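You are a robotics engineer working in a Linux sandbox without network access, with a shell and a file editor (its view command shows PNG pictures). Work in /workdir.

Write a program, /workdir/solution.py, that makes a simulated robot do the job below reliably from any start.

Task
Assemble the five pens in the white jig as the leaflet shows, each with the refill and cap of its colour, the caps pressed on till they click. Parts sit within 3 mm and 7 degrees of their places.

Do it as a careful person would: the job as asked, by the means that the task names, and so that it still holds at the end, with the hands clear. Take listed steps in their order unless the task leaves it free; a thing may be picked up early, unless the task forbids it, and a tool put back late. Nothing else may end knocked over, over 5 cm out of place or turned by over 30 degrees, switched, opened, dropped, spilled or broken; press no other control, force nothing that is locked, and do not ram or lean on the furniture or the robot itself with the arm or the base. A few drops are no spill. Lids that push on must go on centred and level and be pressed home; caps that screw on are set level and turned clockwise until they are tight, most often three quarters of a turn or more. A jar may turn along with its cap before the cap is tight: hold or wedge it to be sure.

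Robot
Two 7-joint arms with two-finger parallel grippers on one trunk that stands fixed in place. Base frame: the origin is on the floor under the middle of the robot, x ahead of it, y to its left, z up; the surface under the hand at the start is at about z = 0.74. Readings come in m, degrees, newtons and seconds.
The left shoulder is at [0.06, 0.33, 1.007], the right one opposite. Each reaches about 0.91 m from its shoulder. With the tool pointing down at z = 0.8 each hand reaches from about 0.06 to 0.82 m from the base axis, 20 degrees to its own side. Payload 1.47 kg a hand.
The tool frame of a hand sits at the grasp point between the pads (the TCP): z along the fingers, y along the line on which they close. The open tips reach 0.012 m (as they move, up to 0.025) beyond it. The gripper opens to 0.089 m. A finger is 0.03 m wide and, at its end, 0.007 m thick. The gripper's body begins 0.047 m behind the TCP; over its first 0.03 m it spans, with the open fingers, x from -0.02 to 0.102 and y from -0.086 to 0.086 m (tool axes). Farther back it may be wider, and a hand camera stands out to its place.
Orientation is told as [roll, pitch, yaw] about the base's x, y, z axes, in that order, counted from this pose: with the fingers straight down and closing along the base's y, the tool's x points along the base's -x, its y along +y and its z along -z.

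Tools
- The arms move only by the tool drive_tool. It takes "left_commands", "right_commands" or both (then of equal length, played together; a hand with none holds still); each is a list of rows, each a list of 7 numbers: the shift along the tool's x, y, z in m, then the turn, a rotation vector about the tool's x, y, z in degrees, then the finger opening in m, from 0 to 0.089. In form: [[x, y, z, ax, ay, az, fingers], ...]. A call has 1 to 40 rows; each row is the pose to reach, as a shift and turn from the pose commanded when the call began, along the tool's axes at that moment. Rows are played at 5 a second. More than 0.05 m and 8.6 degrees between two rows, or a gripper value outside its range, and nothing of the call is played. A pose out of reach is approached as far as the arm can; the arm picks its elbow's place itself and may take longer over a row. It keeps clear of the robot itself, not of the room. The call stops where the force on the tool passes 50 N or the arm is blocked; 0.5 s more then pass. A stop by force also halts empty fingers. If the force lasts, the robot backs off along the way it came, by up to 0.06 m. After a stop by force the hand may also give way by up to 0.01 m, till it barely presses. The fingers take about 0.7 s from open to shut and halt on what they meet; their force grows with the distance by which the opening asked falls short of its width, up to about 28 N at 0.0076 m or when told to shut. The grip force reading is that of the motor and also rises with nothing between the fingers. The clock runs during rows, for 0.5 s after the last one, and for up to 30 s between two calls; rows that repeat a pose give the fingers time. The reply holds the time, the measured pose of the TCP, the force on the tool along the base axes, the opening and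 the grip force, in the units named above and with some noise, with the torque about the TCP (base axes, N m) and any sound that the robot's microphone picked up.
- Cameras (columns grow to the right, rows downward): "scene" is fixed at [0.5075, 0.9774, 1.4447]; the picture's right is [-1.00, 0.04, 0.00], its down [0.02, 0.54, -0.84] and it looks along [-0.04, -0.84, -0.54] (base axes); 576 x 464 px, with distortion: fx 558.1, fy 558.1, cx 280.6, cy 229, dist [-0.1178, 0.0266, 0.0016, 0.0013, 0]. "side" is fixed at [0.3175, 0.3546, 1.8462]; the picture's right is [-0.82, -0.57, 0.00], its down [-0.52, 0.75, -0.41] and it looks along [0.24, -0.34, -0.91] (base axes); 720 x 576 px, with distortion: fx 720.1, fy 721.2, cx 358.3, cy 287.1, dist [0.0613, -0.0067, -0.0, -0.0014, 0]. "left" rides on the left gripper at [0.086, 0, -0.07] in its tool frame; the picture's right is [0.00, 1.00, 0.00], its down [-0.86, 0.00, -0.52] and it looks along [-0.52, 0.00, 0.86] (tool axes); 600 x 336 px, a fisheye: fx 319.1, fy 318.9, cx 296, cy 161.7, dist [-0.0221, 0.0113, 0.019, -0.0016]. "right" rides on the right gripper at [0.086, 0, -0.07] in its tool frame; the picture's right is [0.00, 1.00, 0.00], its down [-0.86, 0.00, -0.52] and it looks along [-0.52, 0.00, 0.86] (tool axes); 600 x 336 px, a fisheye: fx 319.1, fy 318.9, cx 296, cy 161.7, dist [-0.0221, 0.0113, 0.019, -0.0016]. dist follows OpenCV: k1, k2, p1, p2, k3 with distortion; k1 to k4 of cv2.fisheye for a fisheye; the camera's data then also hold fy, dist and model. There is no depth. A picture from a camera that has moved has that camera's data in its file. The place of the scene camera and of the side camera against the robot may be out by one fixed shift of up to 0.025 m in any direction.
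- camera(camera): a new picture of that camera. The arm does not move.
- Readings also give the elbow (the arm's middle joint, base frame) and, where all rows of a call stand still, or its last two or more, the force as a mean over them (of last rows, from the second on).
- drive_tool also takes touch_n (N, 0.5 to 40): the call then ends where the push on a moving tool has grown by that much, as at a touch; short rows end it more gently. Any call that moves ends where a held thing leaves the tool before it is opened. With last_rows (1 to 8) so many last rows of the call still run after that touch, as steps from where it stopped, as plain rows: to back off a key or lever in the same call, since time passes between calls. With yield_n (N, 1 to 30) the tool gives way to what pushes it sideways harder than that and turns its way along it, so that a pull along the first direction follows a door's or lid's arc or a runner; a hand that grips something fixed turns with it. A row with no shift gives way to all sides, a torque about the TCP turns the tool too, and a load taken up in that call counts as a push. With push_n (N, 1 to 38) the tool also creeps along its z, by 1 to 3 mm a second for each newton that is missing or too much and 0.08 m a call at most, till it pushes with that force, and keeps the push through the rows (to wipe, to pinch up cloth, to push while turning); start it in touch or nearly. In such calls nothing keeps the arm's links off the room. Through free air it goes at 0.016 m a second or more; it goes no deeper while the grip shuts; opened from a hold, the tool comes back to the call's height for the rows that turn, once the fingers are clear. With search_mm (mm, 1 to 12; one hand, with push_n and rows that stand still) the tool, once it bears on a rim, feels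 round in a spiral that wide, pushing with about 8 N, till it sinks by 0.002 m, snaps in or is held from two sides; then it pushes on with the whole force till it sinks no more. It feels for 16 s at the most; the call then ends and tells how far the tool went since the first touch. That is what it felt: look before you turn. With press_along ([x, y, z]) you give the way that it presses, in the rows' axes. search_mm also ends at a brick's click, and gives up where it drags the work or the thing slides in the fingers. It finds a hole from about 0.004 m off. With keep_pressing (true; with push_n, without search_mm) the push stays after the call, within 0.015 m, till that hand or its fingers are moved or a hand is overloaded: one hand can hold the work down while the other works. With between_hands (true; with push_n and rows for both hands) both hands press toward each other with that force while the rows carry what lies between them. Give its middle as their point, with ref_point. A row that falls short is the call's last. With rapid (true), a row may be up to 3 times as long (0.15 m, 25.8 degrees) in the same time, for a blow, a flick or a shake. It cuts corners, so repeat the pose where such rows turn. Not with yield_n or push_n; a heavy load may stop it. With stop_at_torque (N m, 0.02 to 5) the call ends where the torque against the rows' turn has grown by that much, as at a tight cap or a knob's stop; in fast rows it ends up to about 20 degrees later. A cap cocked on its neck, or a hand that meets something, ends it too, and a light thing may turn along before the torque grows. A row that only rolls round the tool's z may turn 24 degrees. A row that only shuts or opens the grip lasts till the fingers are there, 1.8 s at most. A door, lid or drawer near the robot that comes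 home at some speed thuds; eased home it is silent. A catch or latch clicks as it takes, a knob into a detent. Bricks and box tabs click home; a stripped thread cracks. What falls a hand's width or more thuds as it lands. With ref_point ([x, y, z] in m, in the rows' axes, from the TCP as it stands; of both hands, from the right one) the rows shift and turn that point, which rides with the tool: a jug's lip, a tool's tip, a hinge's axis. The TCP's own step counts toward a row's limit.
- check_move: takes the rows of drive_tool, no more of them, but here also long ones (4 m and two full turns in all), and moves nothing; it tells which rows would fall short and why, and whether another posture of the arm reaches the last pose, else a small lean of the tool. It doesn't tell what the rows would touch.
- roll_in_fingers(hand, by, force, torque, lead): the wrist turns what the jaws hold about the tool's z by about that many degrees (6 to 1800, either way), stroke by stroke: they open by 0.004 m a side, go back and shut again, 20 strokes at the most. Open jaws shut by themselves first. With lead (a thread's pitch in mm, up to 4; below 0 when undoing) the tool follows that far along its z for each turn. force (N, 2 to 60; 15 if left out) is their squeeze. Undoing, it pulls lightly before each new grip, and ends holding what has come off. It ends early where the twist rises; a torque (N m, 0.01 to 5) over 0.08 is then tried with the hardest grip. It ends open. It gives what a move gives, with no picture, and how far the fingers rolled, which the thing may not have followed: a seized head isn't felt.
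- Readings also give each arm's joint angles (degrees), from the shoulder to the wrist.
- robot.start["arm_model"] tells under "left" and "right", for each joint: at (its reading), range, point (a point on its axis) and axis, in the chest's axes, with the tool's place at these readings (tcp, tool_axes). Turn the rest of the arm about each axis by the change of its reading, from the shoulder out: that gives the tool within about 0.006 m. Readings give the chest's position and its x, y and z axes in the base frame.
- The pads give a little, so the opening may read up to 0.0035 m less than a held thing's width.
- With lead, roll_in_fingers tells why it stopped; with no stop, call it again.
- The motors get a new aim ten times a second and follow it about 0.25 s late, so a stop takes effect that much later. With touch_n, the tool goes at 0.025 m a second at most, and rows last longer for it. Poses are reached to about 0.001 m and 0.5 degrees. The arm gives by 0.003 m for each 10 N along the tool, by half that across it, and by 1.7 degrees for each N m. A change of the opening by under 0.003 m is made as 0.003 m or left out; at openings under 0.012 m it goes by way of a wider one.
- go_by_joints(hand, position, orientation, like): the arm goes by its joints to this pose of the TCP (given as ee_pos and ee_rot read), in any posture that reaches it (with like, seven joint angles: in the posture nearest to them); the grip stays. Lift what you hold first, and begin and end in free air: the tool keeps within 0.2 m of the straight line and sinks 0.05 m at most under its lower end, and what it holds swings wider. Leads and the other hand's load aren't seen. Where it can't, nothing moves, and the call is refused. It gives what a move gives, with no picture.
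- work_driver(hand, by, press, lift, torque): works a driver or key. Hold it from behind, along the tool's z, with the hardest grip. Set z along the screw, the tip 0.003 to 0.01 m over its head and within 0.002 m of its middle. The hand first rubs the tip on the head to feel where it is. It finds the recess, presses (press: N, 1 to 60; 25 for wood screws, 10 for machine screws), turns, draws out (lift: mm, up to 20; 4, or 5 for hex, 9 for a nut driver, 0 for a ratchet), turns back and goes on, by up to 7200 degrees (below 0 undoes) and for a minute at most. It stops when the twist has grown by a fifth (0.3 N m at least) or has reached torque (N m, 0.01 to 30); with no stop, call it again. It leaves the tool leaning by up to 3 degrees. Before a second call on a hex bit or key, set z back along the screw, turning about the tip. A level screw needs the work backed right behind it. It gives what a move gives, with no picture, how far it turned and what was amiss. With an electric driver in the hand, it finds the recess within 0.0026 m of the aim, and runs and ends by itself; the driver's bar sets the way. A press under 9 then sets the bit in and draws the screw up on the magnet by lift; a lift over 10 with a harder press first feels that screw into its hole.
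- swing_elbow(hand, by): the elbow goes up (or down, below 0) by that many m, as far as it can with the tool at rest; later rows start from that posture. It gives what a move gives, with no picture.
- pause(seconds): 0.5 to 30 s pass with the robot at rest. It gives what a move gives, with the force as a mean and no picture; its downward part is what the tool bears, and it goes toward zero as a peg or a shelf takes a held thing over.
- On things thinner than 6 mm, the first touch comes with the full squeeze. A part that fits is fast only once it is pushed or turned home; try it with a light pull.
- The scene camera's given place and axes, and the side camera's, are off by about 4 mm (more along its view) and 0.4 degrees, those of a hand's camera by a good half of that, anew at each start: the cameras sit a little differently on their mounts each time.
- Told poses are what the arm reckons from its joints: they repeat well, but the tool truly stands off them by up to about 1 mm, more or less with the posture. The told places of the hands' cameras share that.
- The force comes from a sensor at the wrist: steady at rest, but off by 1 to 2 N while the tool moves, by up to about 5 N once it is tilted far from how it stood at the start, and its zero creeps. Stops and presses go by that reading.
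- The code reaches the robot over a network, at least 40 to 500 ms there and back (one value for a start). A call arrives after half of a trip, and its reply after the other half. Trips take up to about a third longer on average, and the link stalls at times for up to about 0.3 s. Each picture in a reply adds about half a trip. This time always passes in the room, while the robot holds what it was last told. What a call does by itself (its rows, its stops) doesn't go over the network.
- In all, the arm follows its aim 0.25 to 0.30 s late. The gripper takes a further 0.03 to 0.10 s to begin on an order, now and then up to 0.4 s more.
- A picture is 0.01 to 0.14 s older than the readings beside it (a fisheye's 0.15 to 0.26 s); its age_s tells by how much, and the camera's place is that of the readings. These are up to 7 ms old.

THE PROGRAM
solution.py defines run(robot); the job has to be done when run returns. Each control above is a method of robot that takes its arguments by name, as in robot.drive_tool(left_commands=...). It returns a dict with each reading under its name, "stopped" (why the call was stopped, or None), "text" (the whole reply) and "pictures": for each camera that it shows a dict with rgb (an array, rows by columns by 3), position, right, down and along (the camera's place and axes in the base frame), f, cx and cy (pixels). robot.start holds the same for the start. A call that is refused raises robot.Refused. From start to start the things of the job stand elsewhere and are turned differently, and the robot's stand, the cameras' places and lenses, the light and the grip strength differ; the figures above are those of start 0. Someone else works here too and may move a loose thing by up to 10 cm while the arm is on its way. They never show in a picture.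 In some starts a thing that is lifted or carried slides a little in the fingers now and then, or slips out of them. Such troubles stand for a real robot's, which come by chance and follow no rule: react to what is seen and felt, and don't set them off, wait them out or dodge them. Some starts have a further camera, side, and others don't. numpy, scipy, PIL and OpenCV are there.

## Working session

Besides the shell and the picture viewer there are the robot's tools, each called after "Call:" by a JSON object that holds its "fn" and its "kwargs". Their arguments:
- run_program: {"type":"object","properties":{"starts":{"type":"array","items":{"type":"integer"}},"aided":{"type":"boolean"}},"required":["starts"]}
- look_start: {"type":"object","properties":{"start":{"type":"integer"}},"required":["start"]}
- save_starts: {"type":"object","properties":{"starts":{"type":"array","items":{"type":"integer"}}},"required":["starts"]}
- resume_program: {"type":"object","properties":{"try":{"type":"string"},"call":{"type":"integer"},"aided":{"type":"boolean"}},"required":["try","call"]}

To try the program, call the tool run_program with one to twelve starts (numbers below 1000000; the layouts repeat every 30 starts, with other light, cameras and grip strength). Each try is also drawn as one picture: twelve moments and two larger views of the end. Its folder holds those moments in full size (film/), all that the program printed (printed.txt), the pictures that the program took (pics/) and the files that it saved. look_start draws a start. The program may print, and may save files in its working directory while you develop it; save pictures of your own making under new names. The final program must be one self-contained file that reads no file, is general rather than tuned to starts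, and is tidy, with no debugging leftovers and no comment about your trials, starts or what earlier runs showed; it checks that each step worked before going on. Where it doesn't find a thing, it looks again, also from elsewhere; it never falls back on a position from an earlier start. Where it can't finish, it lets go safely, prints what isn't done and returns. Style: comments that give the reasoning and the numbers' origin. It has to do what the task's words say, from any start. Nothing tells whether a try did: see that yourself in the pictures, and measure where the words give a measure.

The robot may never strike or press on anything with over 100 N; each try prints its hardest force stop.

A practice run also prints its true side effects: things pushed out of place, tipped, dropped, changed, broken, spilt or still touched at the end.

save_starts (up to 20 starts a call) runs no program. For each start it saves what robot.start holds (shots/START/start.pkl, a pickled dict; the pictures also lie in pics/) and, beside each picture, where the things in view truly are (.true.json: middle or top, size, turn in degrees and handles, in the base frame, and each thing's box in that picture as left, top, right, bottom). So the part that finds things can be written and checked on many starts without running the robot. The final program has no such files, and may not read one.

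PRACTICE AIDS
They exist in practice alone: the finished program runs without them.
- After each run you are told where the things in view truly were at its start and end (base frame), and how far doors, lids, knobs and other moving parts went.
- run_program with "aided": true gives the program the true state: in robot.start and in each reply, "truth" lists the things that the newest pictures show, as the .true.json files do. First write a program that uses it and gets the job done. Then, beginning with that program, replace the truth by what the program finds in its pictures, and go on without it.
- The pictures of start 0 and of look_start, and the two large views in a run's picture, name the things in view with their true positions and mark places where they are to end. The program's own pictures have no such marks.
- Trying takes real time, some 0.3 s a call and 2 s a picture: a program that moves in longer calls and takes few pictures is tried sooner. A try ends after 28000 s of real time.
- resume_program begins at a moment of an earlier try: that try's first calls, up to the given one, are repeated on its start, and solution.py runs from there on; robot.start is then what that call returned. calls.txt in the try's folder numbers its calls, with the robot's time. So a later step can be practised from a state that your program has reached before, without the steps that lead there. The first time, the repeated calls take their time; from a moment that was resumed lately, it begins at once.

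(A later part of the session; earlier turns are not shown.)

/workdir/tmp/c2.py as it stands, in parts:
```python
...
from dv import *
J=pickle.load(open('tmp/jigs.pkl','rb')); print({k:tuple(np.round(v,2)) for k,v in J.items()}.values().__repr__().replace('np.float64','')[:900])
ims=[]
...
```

Call:
{"fn": "run_program", "kwargs": {"starts": [88,109,110,111,112,113,114,115,116,117,118,119], "aided": true}}

```text
start 88: the program ran to its end; ended at 2083 s after 953 calls; force stops 0; side effects: none; picture: runs/034_start88/film.png
truly, at the start (base frame, m): pen barrel middle [0.681, 0.198, 0.789], turned -65.0 degrees; pen refill middle [0.631, 0.116, 0.795], turned -65.0 degrees; centre ring middle [0.601, -0.277, 0.768], turned -77.0 degrees; pen barrel middle [0.572, 0.147, 0.789], turned -65.0 degrees; pen refill middle [0.74, 0.167, 0.795], turned -65.0 degrees; centre ring middle [0.64, -0.268, 0.768], turned -77.0 degrees; pen barrel middle [0.717, 0.214, 0.789], turned -65.0 degrees; pen refill middle [0.667, 0.133, 0.795], turned -65.0 degrees; centre ring middle [0.679, -0.259, 0.768], turned -77.0 degrees; pen barrel middle [0.608, 0.164, 0.789], turned -65.0 degrees; pen refill middle [0.594, 0.099, 0.795], turned -65.0 degrees; centre ring middle [0.718, -0.25, 0.768], turned -77.0 degrees; pen barrel middle [0.644, 0.181, 0.789], turned -65.0 degrees; pen refill middle [0.704, 0.15, 0.795], turned -65.0 degrees; centre ring middle [0.757, -0.241, 0.768], turned -77.0 degrees; pen cap middle [0.692, -0.31, 0.784], turned -77.0 degrees
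truly, at the end (base frame, m): pen barrel middle [0.688, 0.01, 0.789], turned -43.0 degrees; pen refill middle [0.688, 0.01, 0.813], turned -60.0 degrees; centre ring middle [0.688, 0.01, 0.82], turned -95.0 degrees; pen barrel middle [0.688, -0.03, 0.789], turned -80.0 degrees; pen refill middle [0.689, -0.03, 0.813], turned -84.0 degrees; centre ring middle [0.688, -0.03, 0.82], turned -78.0 degrees; pen barrel middle [0.688, -0.07, 0.789], turned -104.0 degrees; pen refill middle [0.688, -0.07, 0.813], turned -106.0 degrees; centre ring middle [0.688, -0.07, 0.82], turned 94.0 degrees; pen barrel middle [0.688, -0.11, 0.789], turned -39.0 degrees; pen refill middle [0.689, -0.11, 0.813], turned -14.0 degrees; centre ring middle [0.688, -0.11, 0.82], turned -57.0 degrees; pen barrel middle [0.689, -0.15, 0.789], turned -79.0 degrees; pen refill middle [0.689, -0.15, 0.813], turned -62.0 degrees; centre ring middle [0.688, -0.149, 0.82], turned -106.0 degrees; pen cap middle [0.687, 0.01, 0.855], turned 75.0 degrees
Not done: pen 1 does not stand true. [v261]

start 109: the program ran to its end; ended at 2110 s after 970 calls; force stops 0; side effects: none; picture: runs/034_start109/film.png
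truly, at the start (base frame, m): pen barrel middle [0.743, 0.189, 0.789], turned -109.0 degrees; pen refill middle [0.65, 0.166, 0.795], turned -109.0 degrees; centre ring middle [0.536, -0.253, 0.768], turned -102.0 degrees; pen barrel middle [0.629, 0.229, 0.789], turned -109.0 degrees; pen refill middle [0.763, 0.126, 0.795], turned -109.0 degrees; centre ring middle [0.575, -0.262, 0.768], turned -102.0 degrees; pen barrel middle [0.781, 0.176, 0.789], turned -109.0 degrees; pen refill middle [0.688, 0.152, 0.795], turned -109.0 degrees; centre ring middle [0.614, -0.271, 0.768], turned -102.0 degrees; pen barrel middle [0.667, 0.216, 0.789], turned -109.0 degrees; pen refill middle [0.612, 0.179, 0.795], turned -109.0 degrees; centre ring middle [0.653, -0.279, 0.768], turned -102.0 degrees; pen barrel middle [0.705, 0.203, 0.789], turned -109.0 degrees; pen refill middle [0.726, 0.139, 0.795], turned -109.0 degrees; centre ring middle [0.692, -0.288, 0.768], turned -102.0 degrees; pen cap middle [0.605, -0.322, 0.784], turned -102.0 degrees
truly, at the end (base frame, m): pen barrel middle [0.638, 0.011, 0.789], turned -173.0 degrees; pen refill middle [0.638, 0.01, 0.813], turned -173.0 degrees; centre ring middle [0.638, 0.011, 0.82], turned -144.0 degrees; pen barrel middle [0.638, -0.03, 0.789], turned -120.0 degrees; pen refill middle [0.639, -0.03, 0.813], turned -131.0 degrees; centre ring middle [0.638, -0.03, 0.82], turned -110.0 degrees; pen barrel middle [0.638, -0.07, 0.789], turned -51.0 degrees; pen refill middle [0.638, -0.07, 0.813], turned -80.0 degrees; centre ring middle [0.638, -0.069, 0.82], turned -142.0 degrees; pen barrel middle [0.639, -0.11, 0.789], turned -104.0 degrees; pen refill middle [0.638, -0.11, 0.813], turned -104.0 degrees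; centre ring middle [0.638, -0.11, 0.82], turned -140.0 degrees; pen barrel middle [0.639, -0.15, 0.789], turned -132.0 degrees; pen refill middle [0.638, -0.149, 0.813], turned -134.0 degrees; centre ring middle [0.638, -0.149, 0.82], turned -77.0 degrees; pen cap middle [0.64, 0.011, 0.855], turned -90.0 degrees
All five pens are assembled. [v263]

start 110: the program ran to its end; ended at 1391 s after 714 calls; force stops 0; side effects: none; picture: runs/034_start110/film.png
truly, at the start (base frame, m): pen barrel middle [0.75, 0.155, 0.789], turned -94.0 degrees; pen refill middle [0.667, 0.107, 0.795], turned -94.0 degrees; centre ring middle [0.541, -0.252, 0.768], turned -98.0 degrees; pen barrel middle [0.631, 0.163, 0.789], turned -94.0 degrees; pen refill middle [0.787, 0.099, 0.795], turned -94.0 degrees; centre ring middle [0.581, -0.257, 0.768], turned -98.0 degrees; pen barrel middle [0.79, 0.152, 0.789], turned -94.0 degrees; pen refill middle [0.707, 0.105, 0.795], turned -94.0 degrees; centre ring middle [0.62, -0.263, 0.768], turned -98.0 degrees; pen barrel middle [0.67, 0.16, 0.789], turned -94.0 degrees; pen refill middle [0.627, 0.11, 0.795], turned -94.0 degrees; centre ring middle [0.66, -0.268, 0.768], turned -98.0 degrees; pen barrel middle [0.71, 0.158, 0.789], turned -94.0 degrees; pen refill middle [0.748, 0.102, 0.795], turned -94.0 degrees; centre ring middle [0.7, -0.273, 0.768], turned -98.0 degrees; pen cap middle [0.615, -0.314, 0.784], turned -98.0 degrees
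truly, at the end (base frame, m): pen barrel middle [0.638, 0.01, 0.789], turned -123.0 degrees; pen refill middle [0.638, 0.01, 0.813], turned -88.0 degrees; centre ring middle [0.637, 0.01, 0.82], turned -96.0 degrees; pen barrel middle [0.638, -0.03, 0.789], turned -101.0 degrees; pen refill middle [0.638, -0.029, 0.813], turned -131.0 degrees; centre ring middle [0.638, -0.03, 0.82], turned -108.0 degrees; pen barrel middle [0.638, -0.07, 0.789], turned -146.0 degrees; pen refill middle [0.638, -0.07, 0.813], turned -130.0 degrees; centre ring middle [0.638, -0.07, 0.82], turned -54.0 degrees; pen barrel middle [0.638, -0.11, 0.789], turned -17.0 degrees; pen refill middle [0.638, -0.11, 0.813], turned -105.0 degrees; centre ring middle [0.638, -0.11, 0.82], turned -106.0 degrees; pen barrel middle [0.638, -0.15, 0.789], turned -117.0 degrees; pen refill middle [0.638, -0.15, 0.813], turned 56.0 degrees; centre ring middle [0.638, -0.15, 0.82], turned -80.0 degrees; pen cap middle [0.639, 0.01, 0.855], turned -89.0 degrees
All five pens are assembled. [v184]

start 111: the program ran to its end; ended at 1598 s after 718 calls; force stops 0; side effects: none; picture: runs/034_start111/film.png
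truly, at the start (base frame, m): pen barrel middle [0.553, 0.161, 0.789], turned -81.0 degrees; pen refill middle [0.483, 0.096, 0.795], turned -81.0 degrees; centre ring middle [0.425, -0.314, 0.768], turned -62.0 degrees; pen barrel middle [0.434, 0.142, 0.789], turned -81.0 degrees; pen refill middle [0.601, 0.115, 0.795], turned -81.0 degrees; centre ring middle [0.46, -0.295, 0.768], turned -62.0 degrees; pen barrel middle [0.592, 0.167, 0.789], turned -81.0 degrees; pen refill middle [0.522, 0.102, 0.795], turned -81.0 degrees; centre ring middle [0.496, -0.276, 0.768], turned -62.0 degrees; pen barrel middle [0.474, 0.148, 0.789], turned -81.0 degrees; pen refill middle [0.443, 0.089, 0.795], turned -81.0 degrees; centre ring middle [0.531, -0.257, 0.768], turned -62.0 degrees; pen barrel middle [0.513, 0.154, 0.789], turned -81.0 degrees; pen refill middle [0.562, 0.109, 0.795], turned -81.0 degrees; centre ring middle [0.566, -0.238, 0.768], turned -62.0 degrees; pen cap middle [0.522, -0.321, 0.784], turned -62.0 degrees
truly, at the end (base frame, m): pen barrel middle [0.538, 0.01, 0.789], turned -96.0 degrees; pen refill middle [0.538, 0.01, 0.813], turned -96.0 degrees; centre ring middle [0.538, 0.011, 0.82], turned -128.0 degrees; pen barrel middle [0.538, -0.03, 0.789], turned 140.0 degrees; pen refill middle [0.538, -0.03, 0.813], turned 140.0 degrees; centre ring middle [0.538, -0.03, 0.82], turned 139.0 degrees; pen barrel middle [0.538, -0.07, 0.789], turned -106.0 degrees; pen refill middle [0.538, -0.07, 0.813], turned -109.0 degrees; centre ring middle [0.538, -0.07, 0.82], turned -101.0 degrees; pen barrel middle [0.538, -0.11, 0.789], turned -109.0 degrees; pen refill middle [0.539, -0.11, 0.813], turned -169.0 degrees; centre ring middle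 [0.538, -0.11, 0.82], turned -98.0 degrees; pen barrel middle [0.538, -0.149, 0.789], turned -118.0 degrees; pen refill middle [0.539, -0.15, 0.813], turned -118.0 degrees; centre ring middle [0.538, -0.149, 0.82], turned -83.0 degrees; pen cap middle [0.54, 0.011, 0.855], turned -86.0 degrees
All five pens are assembled. [v173]

start 112: the program ran to its end; ended at 1783 s after 763 calls; force stops 0; side effects: none; picture: runs/034_start112/film.png
truly, at the start (base frame, m): pen barrel middle [0.51, 0.254, 0.789], turned -109.0 degrees; pen refill middle [0.418, 0.229, 0.795], turned -109.0 degrees; centre ring middle [0.491, -0.114, 0.768], turned -112.0 degrees; pen barrel middle [0.397, 0.292, 0.789], turned -109.0 degrees; pen refill middle [0.531, 0.19, 0.795], turned -109.0 degrees; centre ring middle [0.528, -0.128, 0.768], turned -112.0 degrees; pen barrel middle [0.548, 0.241, 0.789], turned -109.0 degrees; pen refill middle [0.456, 0.216, 0.795], turned -109.0 degrees; centre ring middle [0.565, -0.143, 0.768], turned -112.0 degrees; pen barrel middle [0.435, 0.279, 0.789], turned -109.0 degrees; pen refill middle [0.38, 0.242, 0.795], turned -109.0 degrees; centre ring middle [0.602, -0.158, 0.768], turned -112.0 degrees; pen barrel middle [0.472, 0.267, 0.789], turned -109.0 degrees; pen refill middle [0.494, 0.203, 0.795], turned -109.0 degrees; centre ring middle [0.639, -0.173, 0.768], turned -112.0 degrees; pen cap middle [0.547, -0.192, 0.784], turned -112.0 degrees
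truly, at the end (base frame, m): pen barrel middle [0.538, 0.11, 0.789], turned -30.0 degrees; pen refill middle [0.539, 0.11, 0.813], turned -120.0 degrees; centre ring middle [0.538, 0.11, 0.82], turned -92.0 degrees; pen barrel middle [0.538, 0.07, 0.789], turned 174.0 degrees; pen refill middle [0.538, 0.07, 0.813], turned 166.0 degrees; centre ring middle [0.538, 0.07, 0.82], turned 114.0 degrees; pen barrel middle [0.538, 0.03, 0.789], turned -118.0 degrees; pen refill middle [0.538, 0.031, 0.813], turned -129.0 degrees; centre ring middle [0.538, 0.031, 0.82], turned -112.0 degrees; pen barrel middle [0.538, -0.01, 0.789], turned -122.0 degrees; pen refill middle [0.537, -0.01, 0.813], turned 175.0 degrees; centre ring middle [0.538, -0.01, 0.82], turned -106.0 degrees; pen barrel middle [0.538, -0.05, 0.789], turned -124.0 degrees; pen refill middle [0.538, -0.049, 0.813], turned -132.0 degrees; centre ring middle [0.538, -0.05, 0.82], turned -34.0 degrees; pen cap middle [0.54, 0.11, 0.855], turned -90.0 degrees
All five pens are assembled. [v201]

start 113: the program ran to its end; ended at 1732 s after 853 calls; force stops 0; side effects: none; picture: runs/034_start113/film.png
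truly, at the start (base frame, m): pen barrel middle [0.495, 0.24, 0.789], turned -87.0 degrees; pen refill middle [0.418, 0.183, 0.795], turned -87.0 degrees; centre ring middle [0.49, -0.19, 0.768], turned -90.0 degrees; pen barrel middle [0.375, 0.234, 0.789], turned -87.0 degrees; pen refill middle [0.538, 0.189, 0.795], turned -87.0 degrees; centre ring middle [0.53, -0.19, 0.768], turned -90.0 degrees; pen barrel middle [0.535, 0.242, 0.789], turned -87.0 degrees; pen refill middle [0.458, 0.185, 0.795], turned -87.0 degrees; centre ring middle [0.57, -0.191, 0.768], turned -90.0 degrees; pen barrel middle [0.415, 0.236, 0.789], turned -87.0 degrees; pen refill middle [0.378, 0.181, 0.795], turned -87.0 degrees; centre ring middle [0.61, -0.191, 0.768], turned -90.0 degrees; pen barrel middle [0.455, 0.238, 0.789], turned -87.0 degrees; pen refill middle [0.498, 0.187, 0.795], turned -87.0 degrees; centre ring middle [0.65, -0.191, 0.768], turned -90.0 degrees; pen cap middle [0.571, -0.243, 0.784], turned -90.0 degrees
truly, at the end (base frame, m): pen barrel middle [0.538, 0.111, 0.789], turned -103.0 degrees; pen refill middle [0.538, 0.11, 0.813], turned -101.0 degrees; centre ring middle [0.538, 0.11, 0.82], turned -119.0 degrees; pen barrel middle [0.538, 0.07, 0.789], turned -96.0 degrees; pen refill middle [0.538, 0.07, 0.813], turned 52.0 degrees; centre ring middle [0.538, 0.07, 0.82], turned -115.0 degrees; pen barrel middle [0.538, 0.03, 0.789], turned -98.0 degrees; pen refill middle [0.539, 0.03, 0.813], turned -99.0 degrees; centre ring middle [0.539, 0.03, 0.82], turned -69.0 degrees; pen barrel middle [0.538, -0.01, 0.789], turned -108.0 degrees; pen refill middle [0.538, -0.01, 0.813], turned -111.0 degrees; centre ring middle [0.538, -0.01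, 0.82], turned -118.0 degrees; pen barrel middle [0.538, -0.05, 0.789], turned -180.0 degrees; pen refill middle [0.538, -0.05, 0.813], turned -118.0 degrees; centre ring middle [0.538, -0.05, 0.82], turned -149.0 degrees; pen cap middle [0.54, 0.111, 0.855], turned -88.0 degrees
All five pens are assembled. [v220]

start 114: the program ran to its end; ended at 1768 s after 766 calls; force stops 0; side effects: none; picture: runs/034_start114/film.png
truly, at the start (base frame, m): pen barrel middle [0.617, 0.267, 0.789], turned -107.0 degrees; pen refill middle [0.526, 0.24, 0.795], turned -107.0 degrees; centre ring middle [0.46, -0.142, 0.768], turned -78.0 degrees; pen barrel middle [0.503, 0.302, 0.789], turned -107.0 degrees; pen refill middle [0.64, 0.205, 0.795], turned -107.0 degrees; centre ring middle [0.499, -0.134, 0.768], turned -78.0 degrees; pen barrel middle [0.656, 0.255, 0.789], turned -107.0 degrees; pen refill middle [0.564, 0.228, 0.795], turned -107.0 degrees; centre ring middle [0.538, -0.126, 0.768], turned -78.0 degrees; pen barrel middle [0.541, 0.291, 0.789], turned -107.0 degrees; pen refill middle [0.487, 0.252, 0.795], turned -107.0 degrees; centre ring middle [0.578, -0.118, 0.768], turned -78.0 degrees; pen barrel middle [0.579, 0.279, 0.789], turned -107.0 degrees; pen refill middle [0.603, 0.216, 0.795], turned -107.0 degrees; centre ring middle [0.617, -0.11, 0.768], turned -78.0 degrees; pen cap middle [0.551, -0.177, 0.784], turned -78.0 degrees
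truly, at the end (base frame, m): pen barrel middle [0.538, 0.11, 0.789], turned -111.0 degrees; pen refill middle [0.538, 0.11, 0.813], turned -115.0 degrees; centre ring middle [0.538, 0.11, 0.82], turned -135.0 degrees; pen barrel middle [0.538, 0.07, 0.789], turned 114.0 degrees; pen refill middle [0.538, 0.07, 0.813], turned -98.0 degrees; centre ring middle [0.538, 0.07, 0.82], turned -102.0 degrees; pen barrel middle [0.538, 0.03, 0.789], turned -87.0 degrees; pen refill middle [0.539, 0.03, 0.813], turned -92.0 degrees; centre ring middle [0.538, 0.03, 0.82], turned -76.0 degrees; pen barrel middle [0.538, -0.01, 0.789], turned -140.0 degrees; pen refill middle [0.538, -0.011, 0.813], turned -130.0 degrees; centre ring middle [0.538, -0.01, 0.82], turned -103.0 degrees; pen barrel middle [0.538, -0.05, 0.789], turned -120.0 degrees; pen refill middle [0.538, -0.05, 0.813], turned -125.0 degrees; centre ring middle [0.538, -0.05, 0.82], turned -73.0 degrees; pen cap middle [0.54, 0.11, 0.855], turned -89.0 degrees
All five pens are assembled. [v203]

start 115: the program ran to its end; ended at 1736 s after 751 calls; force stops 0; side effects: none; picture: runs/034_start115/film.png
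truly, at the start (base frame, m): pen barrel middle [0.486, 0.194, 0.789], turned -128.0 degrees; pen refill middle [0.39, 0.201, 0.795], turned -128.0 degrees; centre ring middle [0.484, -0.223, 0.768], turned -92.0 degrees; pen barrel middle [0.391, 0.268, 0.789], turned -128.0 degrees; pen refill middle [0.485, 0.127, 0.795], turned -128.0 degrees; centre ring middle [0.524, -0.225, 0.768], turned -92.0 degrees; pen barrel middle [0.517, 0.17, 0.789], turned -128.0 degrees; pen refill middle [0.422, 0.177, 0.795], turned -128.0 degrees; centre ring middle [0.564, -0.227, 0.768], turned -92.0 degrees; pen barrel middle [0.422, 0.243, 0.789], turned -128.0 degrees; pen refill middle [0.358, 0.226, 0.795], turned -128.0 degrees; centre ring middle [0.604, -0.228, 0.768], turned -92.0 degrees; pen barrel middle [0.454, 0.219, 0.789], turned -128.0 degrees; pen refill middle [0.454, 0.152, 0.795], turned -128.0 degrees; centre ring middle [0.644, -0.23, 0.768], turned -92.0 degrees; pen cap middle [0.563, -0.279, 0.784], turned -92.0 degrees
truly, at the end (base frame, m): pen barrel middle [0.538, 0.06, 0.789], turned -63.0 degrees; pen refill middle [0.538, 0.061, 0.813], turned -131.0 degrees; centre ring middle [0.538, 0.061, 0.82], turned -80.0 degrees; pen barrel middle [0.538, 0.02, 0.789], turned -152.0 degrees; pen refill middle [0.538, 0.019, 0.813], turned -129.0 degrees; centre ring middle [0.538, 0.02, 0.82], turned -107.0 degrees; pen barrel middle [0.538, -0.02, 0.789], turned 164.0 degrees; pen refill middle [0.538, -0.02, 0.813], turned -84.0 degrees; centre ring middle [0.538, -0.02, 0.82], turned -78.0 degrees; pen barrel middle [0.538, -0.06, 0.789], turned -149.0 degrees; pen refill middle [0.538, -0.06, 0.813], turned -137.0 degrees; centre ring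 middle [0.538, -0.061, 0.82], turned -112.0 degrees; pen barrel middle [0.538, -0.1, 0.789], turned -156.0 degrees; pen refill middle [0.538, -0.1, 0.813], turned -125.0 degrees; centre ring middle [0.538, -0.1, 0.82], turned -98.0 degrees; pen cap middle [0.54, 0.06, 0.855], turned -89.0 degrees
All five pens are assembled. [v196]

start 116: the program ran to its end; ended at 1835 s after 792 calls; force stops 0; side effects: none; picture: runs/034_start116/film.png
truly, at the start (base frame, m): pen barrel middle [0.661, 0.147, 0.789], turned -97.0 degrees; pen refill middle [0.575, 0.104, 0.795], turned -97.0 degrees; centre ring middle [0.548, -0.282, 0.768], turned -62.0 degrees; pen barrel middle [0.542, 0.162, 0.789], turned -97.0 degrees; pen refill middle [0.694, 0.089, 0.795], turned -97.0 degrees; centre ring middle [0.584, -0.263, 0.768], turned -62.0 degrees; pen barrel middle [0.701, 0.142, 0.789], turned -97.0 degrees; pen refill middle [0.615, 0.099, 0.795], turned -97.0 degrees; centre ring middle [0.619, -0.244, 0.768], turned -62.0 degrees; pen barrel middle [0.582, 0.157, 0.789], turned -97.0 degrees; pen refill middle [0.535, 0.11, 0.795], turned -97.0 degrees; centre ring middle [0.654, -0.226, 0.768], turned -62.0 degrees; pen barrel middle [0.621, 0.152, 0.789], turned -97.0 degrees; pen refill middle [0.655, 0.094, 0.795], turned -97.0 degrees; centre ring middle [0.69, -0.207, 0.768], turned -62.0 degrees; pen cap middle [0.645, -0.29, 0.784], turned -62.0 degrees
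truly, at the end (base frame, m): pen barrel middle [0.638, 0.01, 0.789], turned 9.0 degrees; pen refill middle [0.639, 0.01, 0.813], turned -94.0 degrees; centre ring middle [0.638, 0.01, 0.82], turned -95.0 degrees; pen barrel middle [0.638, -0.03, 0.789], turned -121.0 degrees; pen refill middle [0.639, -0.03, 0.813], turned 98.0 degrees; centre ring middle [0.638, -0.03, 0.82], turned -104.0 degrees; pen barrel middle [0.638, -0.069, 0.789], turned -159.0 degrees; pen refill middle [0.639, -0.07, 0.813], turned -142.0 degrees; centre ring middle [0.639, -0.069, 0.82], turned 0.0 degrees; pen barrel middle [0.638, -0.11, 0.789], turned -120.0 degrees; pen refill middle [0.639, -0.11, 0.813], turned -89.0 degrees; centre ring middle [0.638, -0.11, 0.82], turned -104.0 degrees; pen barrel middle [0.638, -0.15, 0.789], turned -133.0 degrees; pen refill middle [0.638, -0.15, 0.813], turned -124.0 degrees; centre ring middle [0.638, -0.15, 0.82], turned -116.0 degrees; pen cap middle [0.64, 0.01, 0.855], turned -86.0 degrees
All five pens are assembled. [v189]

start 117: the program ran to its end; ended at 1706 s after 848 calls; force stops 0; side effects: none; picture: runs/034_start117/film.png
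truly, at the start (base frame, m): pen barrel middle [0.667, 0.227, 0.789], turned -65.0 degrees; pen refill middle [0.617, 0.145, 0.795], turned -65.0 degrees; centre ring middle [0.613, -0.217, 0.768], turned -84.0 degrees; pen barrel middle [0.558, 0.177, 0.789], turned -65.0 degrees; pen refill middle [0.726, 0.196, 0.795], turned -65.0 degrees; centre ring middle [0.652, -0.213, 0.768], turned -84.0 degrees; pen barrel middle [0.704, 0.244, 0.789], turned -65.0 degrees; pen refill middle [0.653, 0.162, 0.795], turned -65.0 degrees; centre ring middle [0.692, -0.208, 0.768], turned -84.0 degrees; pen barrel middle [0.595, 0.194, 0.789], turned -65.0 degrees; pen refill middle [0.58, 0.129, 0.795], turned -65.0 degrees; centre ring middle [0.732, -0.204, 0.768], turned -84.0 degrees; pen barrel middle [0.631, 0.21, 0.789], turned -65.0 degrees; pen refill middle [0.69, 0.179, 0.795], turned -65.0 degrees; centre ring middle [0.772, -0.199, 0.768], turned -84.0 degrees; pen cap middle [0.699, -0.26, 0.784], turned -84.0 degrees
truly, at the end (base frame, m): pen barrel middle [0.688, 0.06, 0.789], turned -79.0 degrees; pen refill middle [0.689, 0.06, 0.813], turned -81.0 degrees; centre ring middle [0.688, 0.06, 0.82], turned -89.0 degrees; pen barrel middle [0.688, 0.02, 0.789], turned -26.0 degrees; pen refill middle [0.689, 0.02, 0.813], turned 123.0 degrees; centre ring middle [0.688, 0.02, 0.82], turned 73.0 degrees; pen barrel middle [0.688, -0.02, 0.789], turned -84.0 degrees; pen refill middle [0.688, -0.02, 0.813], turned -76.0 degrees; centre ring middle [0.688, -0.02, 0.82], turned -87.0 degrees; pen barrel middle [0.688, -0.06, 0.789], turned -126.0 degrees; pen refill middle [0.689, -0.059, 0.813], turned -96.0 degrees; centre ring middle [0.688, -0.059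, 0.82], turned 88.0 degrees; pen barrel middle [0.688, -0.1, 0.789], turned -103.0 degrees; pen refill middle [0.688, -0.099, 0.813], turned -104.0 degrees; centre ring middle [0.688, -0.099, 0.82], turned -108.0 degrees; pen cap middle [0.69, 0.06, 0.855], turned -90.0 degrees
All five pens are assembled. [v223]

start 118: the program ran to its end; ended at 6334 s after 2415 calls; force stops 1, the hardest at 50 N; side effects: none; picture: runs/034_start118/film.png
truly, at the start (base frame, m): pen barrel middle [0.681, 0.198, 0.789], turned -65.0 degrees; pen refill middle [0.631, 0.116, 0.795], turned -65.0 degrees; centre ring middle [0.601, -0.277, 0.768], turned -77.0 degrees; pen barrel middle [0.572, 0.147, 0.789], turned -65.0 degrees; pen refill middle [0.74, 0.167, 0.795], turned -65.0 degrees; centre ring middle [0.64, -0.268, 0.768], turned -77.0 degrees; pen barrel middle [0.717, 0.214, 0.789], turned -65.0 degrees; pen refill middle [0.667, 0.133, 0.795], turned -65.0 degrees; centre ring middle [0.679, -0.259, 0.768], turned -77.0 degrees; pen barrel middle [0.608, 0.164, 0.789], turned -65.0 degrees; pen refill middle [0.594, 0.099, 0.795], turned -65.0 degrees; centre ring middle [0.718, -0.25, 0.768], turned -77.0 degrees; pen barrel middle [0.644, 0.181, 0.789], turned -65.0 degrees; pen refill middle [0.704, 0.15, 0.795], turned -65.0 degrees; centre ring middle [0.757, -0.241, 0.768], turned -77.0 degrees; pen cap middle [0.692, -0.31, 0.784], turned -77.0 degrees
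truly, at the end (base frame, m): pen barrel middle [0.688, 0.01, 0.789], turned -83.0 degrees; pen refill middle [0.688, 0.01, 0.813], turned -51.0 degrees; centre ring middle [0.688, 0.01, 0.82], turned 59.0 degrees; pen barrel middle [0.688, -0.03, 0.789], turned -80.0 degrees; pen refill middle [0.689, -0.03, 0.813], turned -81.0 degrees; centre ring middle [0.688, -0.029, 0.82], turned -77.0 degrees; pen barrel middle [0.688, -0.069, 0.789], turned -64.0 degrees; pen refill middle [0.689, -0.07, 0.813], turned -38.0 degrees; centre ring middle [0.689, -0.069, 0.82], turned -71.0 degrees; pen barrel middle [0.688, -0.11, 0.789], turned -86.0 degrees; pen refill middle [0.688, -0.11, 0.813], turned 142.0 degrees; centre ring middle [0.688, -0.11, 0.82], turned -102.0 degrees; pen barrel middle [0.688, -0.15, 0.789], turned -79.0 degrees; pen refill middle [0.687, -0.149, 0.813], turned -80.0 degrees; centre ring middle [0.687, -0.149, 0.82], turned -101.0 degrees; pen cap middle [0.69, 0.01, 0.855], turned -91.0 degrees
All five pens are assembled. [v790]

start 119: the program ran to its end; ended at 2375 s after 977 calls; force stops 0; side effects: none; picture: runs/034_start119/film.png
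truly, at the start (base frame, m): pen barrel middle [0.626, 0.185, 0.789], turned -124.0 degrees; pen refill middle [0.53, 0.186, 0.795], turned -124.0 degrees; centre ring middle [0.388, -0.199, 0.768], turned -118.0 degrees; pen barrel middle [0.527, 0.253, 0.789], turned -124.0 degrees; pen refill middle [0.63, 0.119, 0.795], turned -124.0 degrees; centre ring middle [0.424, -0.218, 0.768], turned -118.0 degrees; pen barrel middle [0.659, 0.163, 0.789], turned -124.0 degrees; pen refill middle [0.563, 0.164, 0.795], turned -124.0 degrees; centre ring middle [0.459, -0.237, 0.768], turned -118.0 degrees; pen barrel middle [0.56, 0.23, 0.789], turned -124.0 degrees; pen refill middle [0.497, 0.209, 0.795], turned -124.0 degrees; centre ring middle [0.494, -0.255, 0.768], turned -118.0 degrees; pen barrel middle [0.593, 0.208, 0.789], turned -124.0 degrees; pen refill middle [0.597, 0.141, 0.795], turned -124.0 degrees; centre ring middle [0.53, -0.274, 0.768], turned -118.0 degrees; pen cap middle [0.436, -0.283, 0.784], turned -118.0 degrees
truly, at the end (base frame, m): pen barrel middle [0.538, 0.01, 0.789], turned -151.0 degrees; pen refill middle [0.538, 0.01, 0.813], turned -139.0 degrees; centre ring middle [0.538, 0.01, 0.82], turned -3.0 degrees; pen barrel middle [0.538, -0.03, 0.789], turned -114.0 degrees; pen refill middle [0.538, -0.031, 0.813], turned -81.0 degrees; centre ring middle [0.538, -0.03, 0.82], turned -132.0 degrees; pen barrel middle [0.538, -0.07, 0.789], turned -150.0 degrees; pen refill middle [0.538, -0.071, 0.813], turned -151.0 degrees; centre ring middle [0.538, -0.07, 0.82], turned -106.0 degrees; pen barrel middle [0.538, -0.11, 0.789], turned 169.0 degrees; pen refill middle [0.538, -0.109, 0.813], turned -101.0 degrees; centre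 ring middle [0.539, -0.11, 0.82], turned -100.0 degrees; pen barrel middle [0.538, -0.15, 0.789], turned -175.0 degrees; pen refill middle [0.538, -0.15, 0.813], turned -149.0 degrees; centre ring middle [0.538, -0.15, 0.82], turned -78.0 degrees; pen cap middle [0.54, 0.01, 0.855], turned -92.0 degrees
All five pens are assembled. [v261]
```

```bash
cd /workdir; grep -n "seek the cap\|plan the cap of pen 1\|pushing\|rolling\|TROUBLE\|sight_cap\|twist" runs/034_start88/log.txt | cut -c1-220 | sed 's/  */ /g' | tail -62
```

```text
912:1253.9 seek the cap of pen 1 -> True the cap of pen 1[loose mid [ 0.5279 -0.0692 0.7479] ax [-1. -0. 0.]]true-est [0.1 1.2 0.1] tilt 90 yaw -90.0 (10.2s)
913:1253.9 plan the cap of pen 1 -> (18.61, left, Hold(foot [ 7.3 0. 36.5] lean 45.0 side 0.0 st 24), 0.01, -179.8, -50) (0.2s)
1049:1412.3 TROUBLE the cap of pen 4 has slipped out of the fingers
1073:1452.9 seek the cap of pen 4 -> True the cap of pen 4[loose mid [ 0.5355 -0.1229 0.748 ] ax [-0.99 0.14 -0. ]] (15.1s)
1086:1492.5 TROUBLE the cap of pen 4 has slipped out of the fingers
1110:1536.7 seek the cap of pen 4 -> True the cap of pen 4[loose mid [ 0.4725 -0.071 0.7479] ax [-0.98 0.2 0. ]] (15.1s)
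1182:1644.5 sight_cap the cap of pen 1 -> None CLIP 167.4 off [ 0.6 -0.3]true-est [-1.3 -0.6 0.5] tilt 0 yaw 75.0 (1.6s)
1183:1644.5 plan the cap of pen 1 -> (inf, None, None, None, None, None) (1.3s)
1184:1644.5 TROUBLE no hand can get at the cap of pen 1
1195:1666.1 sight_cap the cap of pen 1 -> None CLIP 166.8 off [ 0.6 -0.3]true-est [-1.4 -0.6 0.5] tilt 0 yaw 75.0 (0.6s)
1196:1666.1 plan the cap of pen 1 -> (inf, None, None, None, None, None) (1.3s)
1197:1666.1 TROUBLE no hand can get at the cap of pen 1
1208:1687.6 sight_cap the cap of pen 1 -> None CLIP 167.0 off [ 0.6 -0.3]true-est [-1.4 -0.6 0.5] tilt 0 yaw 75.0 (0.6s)
1209:1687.6 plan the cap of pen 1 -> (inf, None, None, None, None, None) (1.3s)
1210:1687.6 TROUBLE no hand can get at the cap of pen 1
1221:1709.6 sight_cap the cap of pen 1 -> None CLIP 166.7 off [ 0.6 -0.4]true-est [-1.4 -0.6 0.5] tilt 0 yaw 75.0 (0.6s)
1222:1709.6 plan the cap of pen 1 -> (inf, None, None, None, None, None) (1.4s)
1223:1709.6 TROUBLE no hand can get at the cap of pen 1
1234:1731.2 sight_cap the cap of pen 1 -> None CLIP 167.2 off [ 0.5 -0.3]true-est [-1.3 -0.6 0.5] tilt 0 yaw 75.0 (0.6s)
1235:1731.2 plan the cap of pen 1 -> (inf, None, None, None, None, None) (1.4s)
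1236:1731.2 TROUBLE no hand can get at the cap of pen 1
1247:1753.0 sight_cap the cap of pen 1 -> None CLIP 167.3 off [ 0.5 -0.3]true-est [-1.3 -0.6 0.5] tilt 0 yaw 75.0 (0.6s)
1248:1753.0 plan the cap of pen 1 -> (inf, None, None, None, None, None) (1.3s)
1249:1753.0 TROUBLE no hand can get at the cap of pen 1
1260:1774.5 sight_cap the cap of pen 1 -> None CLIP 166.9 off [ 0.6 -0.3]true-est [-1.4 -0.6 0.5] tilt 0 yaw 75.0 (0.6s)
1261:1774.5 plan the cap of pen 1 -> (inf, None, None, None, None, None) (1.4s)
1262:1774.5 TROUBLE no hand can get at the cap of pen 1
1273:1796.1 sight_cap the cap of pen 1 -> None CLIP 166.5 off [ 0.6 -0.3]true-est [-1.3 -0.6 0.5] tilt 0 yaw 75.0 (0.6s)
1274:1796.1 plan the cap of pen 1 -> (inf, None, None, None, None, None) (1.3s)
1275:1796.1 TROUBLE no hand can get at the cap of pen 1
1286:1817.6 sight_cap the cap of pen 1 -> None CLIP 166.7 off [ 0.6 -0.3]true-est [-1.3 -0.6 0.5] tilt 0 yaw 75.0 (0.6s)
1287:1817.6 plan the cap of pen 1 -> (inf, None, None, None, None, None) (1.4s)
1288:1817.6 TROUBLE no hand can get at the cap of pen 1
1299:1839.2 sight_cap the cap of pen 1 -> None CLIP 166.4 off [ 0.6 -0.4]true-est [-1.3 -0.6 0.5] tilt 0 yaw 75.0 (0.6s)
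1300:1839.2 plan the cap of pen 1 -> (inf, None, None, None, None, None) (1.4s)
1301:1839.2 TROUBLE no hand can get at the cap of pen 1
1312:1860.8 sight_cap the cap of pen 1 -> None CLIP 166.7 off [ 0.6 -0.4]true-est [-1.4 -0.6 0.5] tilt 0 yaw 75.0 (0.5s)
1313:1860.8 plan the cap of pen 1 -> (inf, None, None, None, None, None) (1.3s)
1314:1860.8 TROUBLE no hand can get at the cap of pen 1
1325:1882.3 sight_cap the cap of pen 1 -> None CLIP 166.7 off [ 0.5 -0.3]true-est [-1.3 -0.7 0.5] tilt 0 yaw 75.0 (0.6s)
1326:1882.3 plan the cap of pen 1 -> (inf, None, None, None, None, None) (1.3s)
1327:1882.3 TROUBLE no hand can get at the cap of pen 1
1338:1903.8 sight_cap the cap of pen 1 -> None CLIP 167.6 off [ 0.5 -0.4]true-est [-1.3 -0.6 0.5] tilt 0 yaw 75.0 (0.5s)
1339:1903.8 plan the cap of pen 1 -> (inf, None, None, None, None, None) (1.3s)
1340:1903.8 TROUBLE no hand can get at the cap of pen 1
1351:1925.7 sight_cap the cap of pen 1 -> None CLIP 167.0 off [ 0.6 -0.3]true-est [-1.3 -0.7 0.5] tilt 0 yaw 75.0 (0.5s)
1352:1925.7 plan the cap of pen 1 -> (inf, None, None, None, None, None) (1.3s)
1353:1925.7 TROUBLE no hand can get at the cap of pen 1
1364:1947.3 sight_cap the cap of pen 1 -> None CLIP 166.8 off [ 0.6 -0.3]true-est [-1.4 -0.6 0.5] tilt 0 yaw 75.0 (0.5s)
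1365:1947.3 plan the cap of pen 1 -> (inf, None, None, None, None, None) (1.3s)
1366:1947.3 TROUBLE no hand can get at the cap of pen 1
1377:1968.8 sight_cap the cap of pen 1 -> None CLIP 166.8 off [ 0.6 -0.3]true-est [-1.4 -0.6 0.5] tilt 0 yaw 75.0 (0.5s)
1378:1968.8 plan the cap of pen 1 -> (inf, None, None, None, None, None) (1.3s)
1379:1968.8 TROUBLE no hand can get at the cap of pen 1
1389:1978.2 sight_cap the cap of pen 2 -> None CLIP -1.8 off [0.6 0.1] (0.4s)
1397:1984.3 sight_cap the cap of pen 3 -> None CLIP -3.5 off [0.2 0.1] (0.4s)
1433:2020.5 sight_cap the cap of pen 4 -> None CLIP -46.2 off [ 0.7 -0.1] (1.9s)
1446:2035.3 twist the cap of pen 4 -> None (0.5s)
1455:2047.4 sight_cap the cap of pen 4 -> None CLIP -0.3 off [0.7 0.1] (0.4s)
1463:2053.5 sight_cap the cap of pen 5 -> None CLIP -4.3 off [0.1 0.1] (0.4s)
1476:2067.0 twist the cap of pen 5 -> None (0.4s)
1485:2078.7 sight_cap the cap of pen 5 -> None CLIP -0.2 off [0.8 0. ] (0.4s)
```

```bash
cd /workdir && grep -n "FORCED\|seek the\|pushing\|rolling\|TROUBLE\|passes\|50 N" runs/034_start118/log.txt | cut -c1-230 | sed 's/  */ /g' | head -70; grep -c . tmp/mc1.txt; grep FAIL tmp/mc1.txt | sed 's/np.float64//g; s/[()]//g'
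```

```text
66: 106.7 FORCED DROP the barrel of pen 2 11 15
68: 108.2 TROUBLE the barrel of pen 2 has slipped out of the fingers
95: 163.5 seek the barrel of pen 2 -> True the barrel of pen 2[loose mid [ 0.6877 -0.0294 0.7884] ax [0. 0. 1.]]true-est [ 0.3 -0.6 0.6] tilt 0 yaw -79.0 (17.9s)
215: 330.3 FORCED DROP the refill of pen 4 10 15
217: 331.9 TROUBLE the refill of pen 4 has slipped out of the fingers
244: 387.2 seek the refill of pen 4 -> True the refill of pen 4[loose mid [ 0.547 -0.0648 0.7428] ax [ 0.69 0.72 -0. ]]true-est [-0. -0.2 0.2] tilt 90 yaw -44.0 (7.7s)
257: 418.4 TROUBLE the refill of pen 4 has slipped out of the fingers
281: 469.0 seek the refill of pen 4 -> True the refill of pen 4[loose mid [ 0.5447 -0.068 0.7427] ax [0.45 0.89 0. ]]true-est [0.3 0. 0.3] tilt 90 yaw -27.0 (8.0s)
441: 689.6 FORCED DROP the ring of pen 1 13 18
443: 691.1 TROUBLE the ring of pen 1 has slipped out of the fingers
472: 753.2 seek the ring of pen 1 -> True the ring of pen 1[loose mid [0.5773 0.0591 0.744 ] ax [-0. -0. 1.]]true-est [-0.3 -0.1 0. ] tilt 180 yaw 103.0 (8.3s)
480: 782.0 TROUBLE the ring of pen 1 is not where it was
506: 836.9 seek the ring of pen 1 -> True the ring of pen 1[loose mid [0.5772 0.0592 0.744 ] ax [-0. 0. 1.]]true-est [-0.2 -0.2 0. ] tilt 180 yaw 103.0 (8.6s)
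513: 861.4 TROUBLE the ring of pen 1 is not where it was
714:1334.1 seek the ring of pen 1 -> True the ring of pen 1[loose mid [0.5772 0.0591 0.744 ] ax [ 0. -0. 1.]]true-est [-0.2 -0.1 0. ] tilt 180 yaw 103.0 (54.6s)
724:1365.8 TROUBLE the ring of pen 1 is not where it was
750:1417.9 seek the ring of pen 1 -> True the ring of pen 1[loose mid [0.5772 0.059 0.744 ] ax [-0. 0. 1.]]true-est [-0.2 -0. 0. ] tilt 180 yaw 103.0 (5.3s)
757:1440.0 TROUBLE the ring of pen 1 is not where it was
997:2009.8 seek the ring of pen 1 -> True the ring of pen 1[loose mid [0.5773 0.0591 0.744 ] ax [ 0. -0. 1.]]true-est [-0.3 -0.1 0. ] tilt 180 yaw 103.0 (68.1s)
1007:2047.4 TROUBLE the ring of pen 1 is not where it was
1033:2099.3 seek the ring of pen 1 -> True the ring of pen 1[loose mid [0.5771 0.0591 0.744 ] ax [-0. -0. 1.]]true-est [-0.1 -0.1 0. ] tilt 180 yaw 103.0 (5.9s)
1040:2122.9 TROUBLE the ring of pen 1 is not where it was
1280:2680.6 seek the ring of pen 1 -> True the ring of pen 1[loose mid [0.5771 0.0591 0.744 ] ax [0. 0. 1.]]true-est [-0.1 -0.1 0. ] tilt 180 yaw 103.0 (63.9s)
1287:2706.2 TROUBLE the ring of pen 1 is not where it was
1316:2765.7 seek the ring of pen 1 -> True the ring of pen 1[loose mid [0.5774 0.0591 0.744 ] ax [0. 0. 1.]]true-est [-0.4 -0.1 0. ] tilt 180 yaw 103.0 (5.5s)
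1323:2785.7 TROUBLE the ring of pen 1 is not where it was
1549:3319.2 seek the ring of pen 1 -> True the ring of pen 1[loose mid [0.5772 0.059 0.744 ] ax [-0. 0. 1.]]true-est [-0.2 -0. 0. ] tilt 180 yaw 103.0 (57.5s)
1556:3340.0 TROUBLE the ring of pen 1 is not where it was
1585:3398.6 seek the ring of pen 1 -> True the ring of pen 1[loose mid [0.5772 0.0591 0.744 ] ax [-0. 0. 1.]]true-est [-0.2 -0.1 0. ] tilt 180 yaw 103.0 (5.4s)
1594:3425.9 TROUBLE the ring of pen 1 is not where it was
1822:3956.3 seek the ring of pen 1 -> True the ring of pen 1[loose mid [0.5771 0.0592 0.744 ] ax [-0. -0. 1.]]true-est [-0.1 -0.2 0. ] tilt 180 yaw 103.0 (55.2s)
1831:3982.7 TROUBLE the ring of pen 1 is not where it was
1857:4034.7 seek the ring of pen 1 -> True the ring of pen 1[loose mid [0.5772 0.0591 0.744 ] ax [0. 0. 1.]]true-est [-0.2 -0.1 0. ] tilt 180 yaw 103.0 (5.4s)
1864:4054.0 TROUBLE the ring of pen 1 is not where it was
2117:4647.8 seek the ring of pen 1 -> True the ring of pen 1[loose mid [0.5771 0.0591 0.744 ] ax [-0. -0. 1.]]true-est [-0.1 -0.1 0. ] tilt 180 yaw 103.0 (69.4s)
2124:4670.4 TROUBLE the ring of pen 1 is not where it was
2152:4729.0 seek the ring of pen 1 -> True the ring of pen 1[loose mid [0.5772 0.0591 0.744 ] ax [ 0. -0. 1.]]true-est [-0.2 -0.1 0. ] tilt 180 yaw 103.0 (6.1s)
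2161:4755.9 TROUBLE the ring of pen 1 is not where it was
2417:5352.4 seek the ring of pen 1 -> True the ring of pen 1[loose mid [0.5773 0.059 0.744 ] ax [-0. 0. 1.]]true-est [-0.3 0. 0. ] tilt 180 yaw 103.0 (67.9s)
2419:5352.4 pushing the ring of pen 1 -> (right, Pose([0.5992 0.057 0.7648] p0 y-65), Pose([0.5311 0.0255 0.7648] p0 y-65), False) (1.3s)
2589:5574.7 FORCED DROP the cap of pen 3 5 17
2591:5575.9 TROUBLE the cap of pen 3 has slipped out of the fingers
2616:5624.5 seek the cap of pen 3 -> True the cap of pen 3[loose mid [ 0.6348 -0.2937 0.7642] ax [ 0.92 -0.4 0.03]] (25.1s)
2631:5672.4 TROUBLE the right hand did not reach [ 0.549 -0.07 0.794]: None
2657:5678.4 TROUBLE the right hand did not reach [ 0.549 -0.07 0.794]: stopped in row 12 (right hand): the force on the tool passed its limit at 50 N (the readings are from after the stop); the commanded pose is now the measured
2680:stops so far: 1, the hardest at 50 N
2681:stopped in row 12 (right hand): the force on the tool passed its limit at 50 N (the readings are from after the stop); the commanded pose is now the measured one
2682:5678.4 PRINT Letting go: the right hand did not reach [ 0.549 -0.07 0.794]: stopped in row 12 (right hand): the force on the tool passed its limit at 50 N (the readings are from after the stop); the commanded pose is now th
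2738:5802.8 seek the cap of pen 3 -> True the cap of pen 3[loose mid [ 0.5773 -0.0274 0.747 ] ax [-0.97 0.24 0. ]] (25.7s)
2958:6115.6 seek the ring of pen 1 -> True the ring of pen 1[loose mid [0.5128 0.0295 0.744 ] ax [0. 0. 1.]]true-est [ 0.2 -0.5 0. ] tilt 180 yaw 99.0 (4.3s)
228
FAIL 30 83 250 cap 2 block 0 1 [ 13 113  12] [0.5197, 0.1424, 0.752] [1.0, 0.019, 0.0] None inf 240s
FAIL 33 106 57 refill 2 block 0 0 [ 27 -18   3] [0.6638, -0.0875, 0.7428] [0.015, 1.0, 0.0] None inf 150s
FAIL 30 91 160 cap 0 block 1 0 [ 124 -218    7] [0.7618, -0.1061, 0.747] [-0.006, -1.0, 0.0] None inf 43s
FAIL 33 107 156 cap 1 block 0 0 [ 56 -74   7] [0.7488, -0.1239, 0.747] [-0.172, 0.985, 0.0] None inf 22s
FAIL 33 103 37 barrel 2 block 0 0 [31  5  7] [0.6699, -0.0069, 0.747] [-0.012, 1.0, 0.0] None inf 143s
FAIL 30 86 122 cap 4 block 0 0 [49  1  7] [0.6897, -0.039, 0.747] [-0.103, -0.995, 0.0] None inf 65s
FAIL 33 105 105 ring 0 block 0 1 [-34 114   8] [0.5486, 0.0445, 0.7485] [1.0, 0.01, 0.0] None inf 6s
FAIL 33 103 79 ring 0 block 2 0 [194 161   8] [0.8325, 0.1963, 0.7485] [-0.04, -0.999, 0.0] None inf 16s
FAIL 30 93 114 refill 0 block 0 2 [-40  60   3] [0.5476, 0.0902, 0.7428] [-0.013, -1.0, 0.0] None inf 77s
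FAIL 33 103 54 refill 0 block 2 0 [189 189   3] [0.8248, 0.1712, 0.7428] [0.045, 0.999, 0.0] None inf 17s
FAIL 33 105 105 ring 0 block 0 1 [  8 114   4] [0.5953, 0.0451, 0.74] [0.0, 0.0, 1.0] None inf 131s
FAIL 33 108 58 refill 2 block 1 1 [  96 -191    3] [0.6765, -0.186, 0.7428] [-0.869, 0.496, 0.0] None inf 11s
FAIL 30 90 105 ring 2 block 0 2 [-45 -40   4] [0.5932, -0.059, 0.74] [0.0, 0.0, 1.0] None inf 217s
FAIL 30 90 84 refill 1 block 0 2 [-39 -28   3] [0.5985, -0.0969, 0.7428] [0.008, 1.0, 0.0] None inf 77s
FAIL 30 85 85 ring 0 block 0 3 [  14 -114    8] [0.5549, -0.1324, 0.7485] [-1.0, 0.002, 0.0] None inf 152s
```

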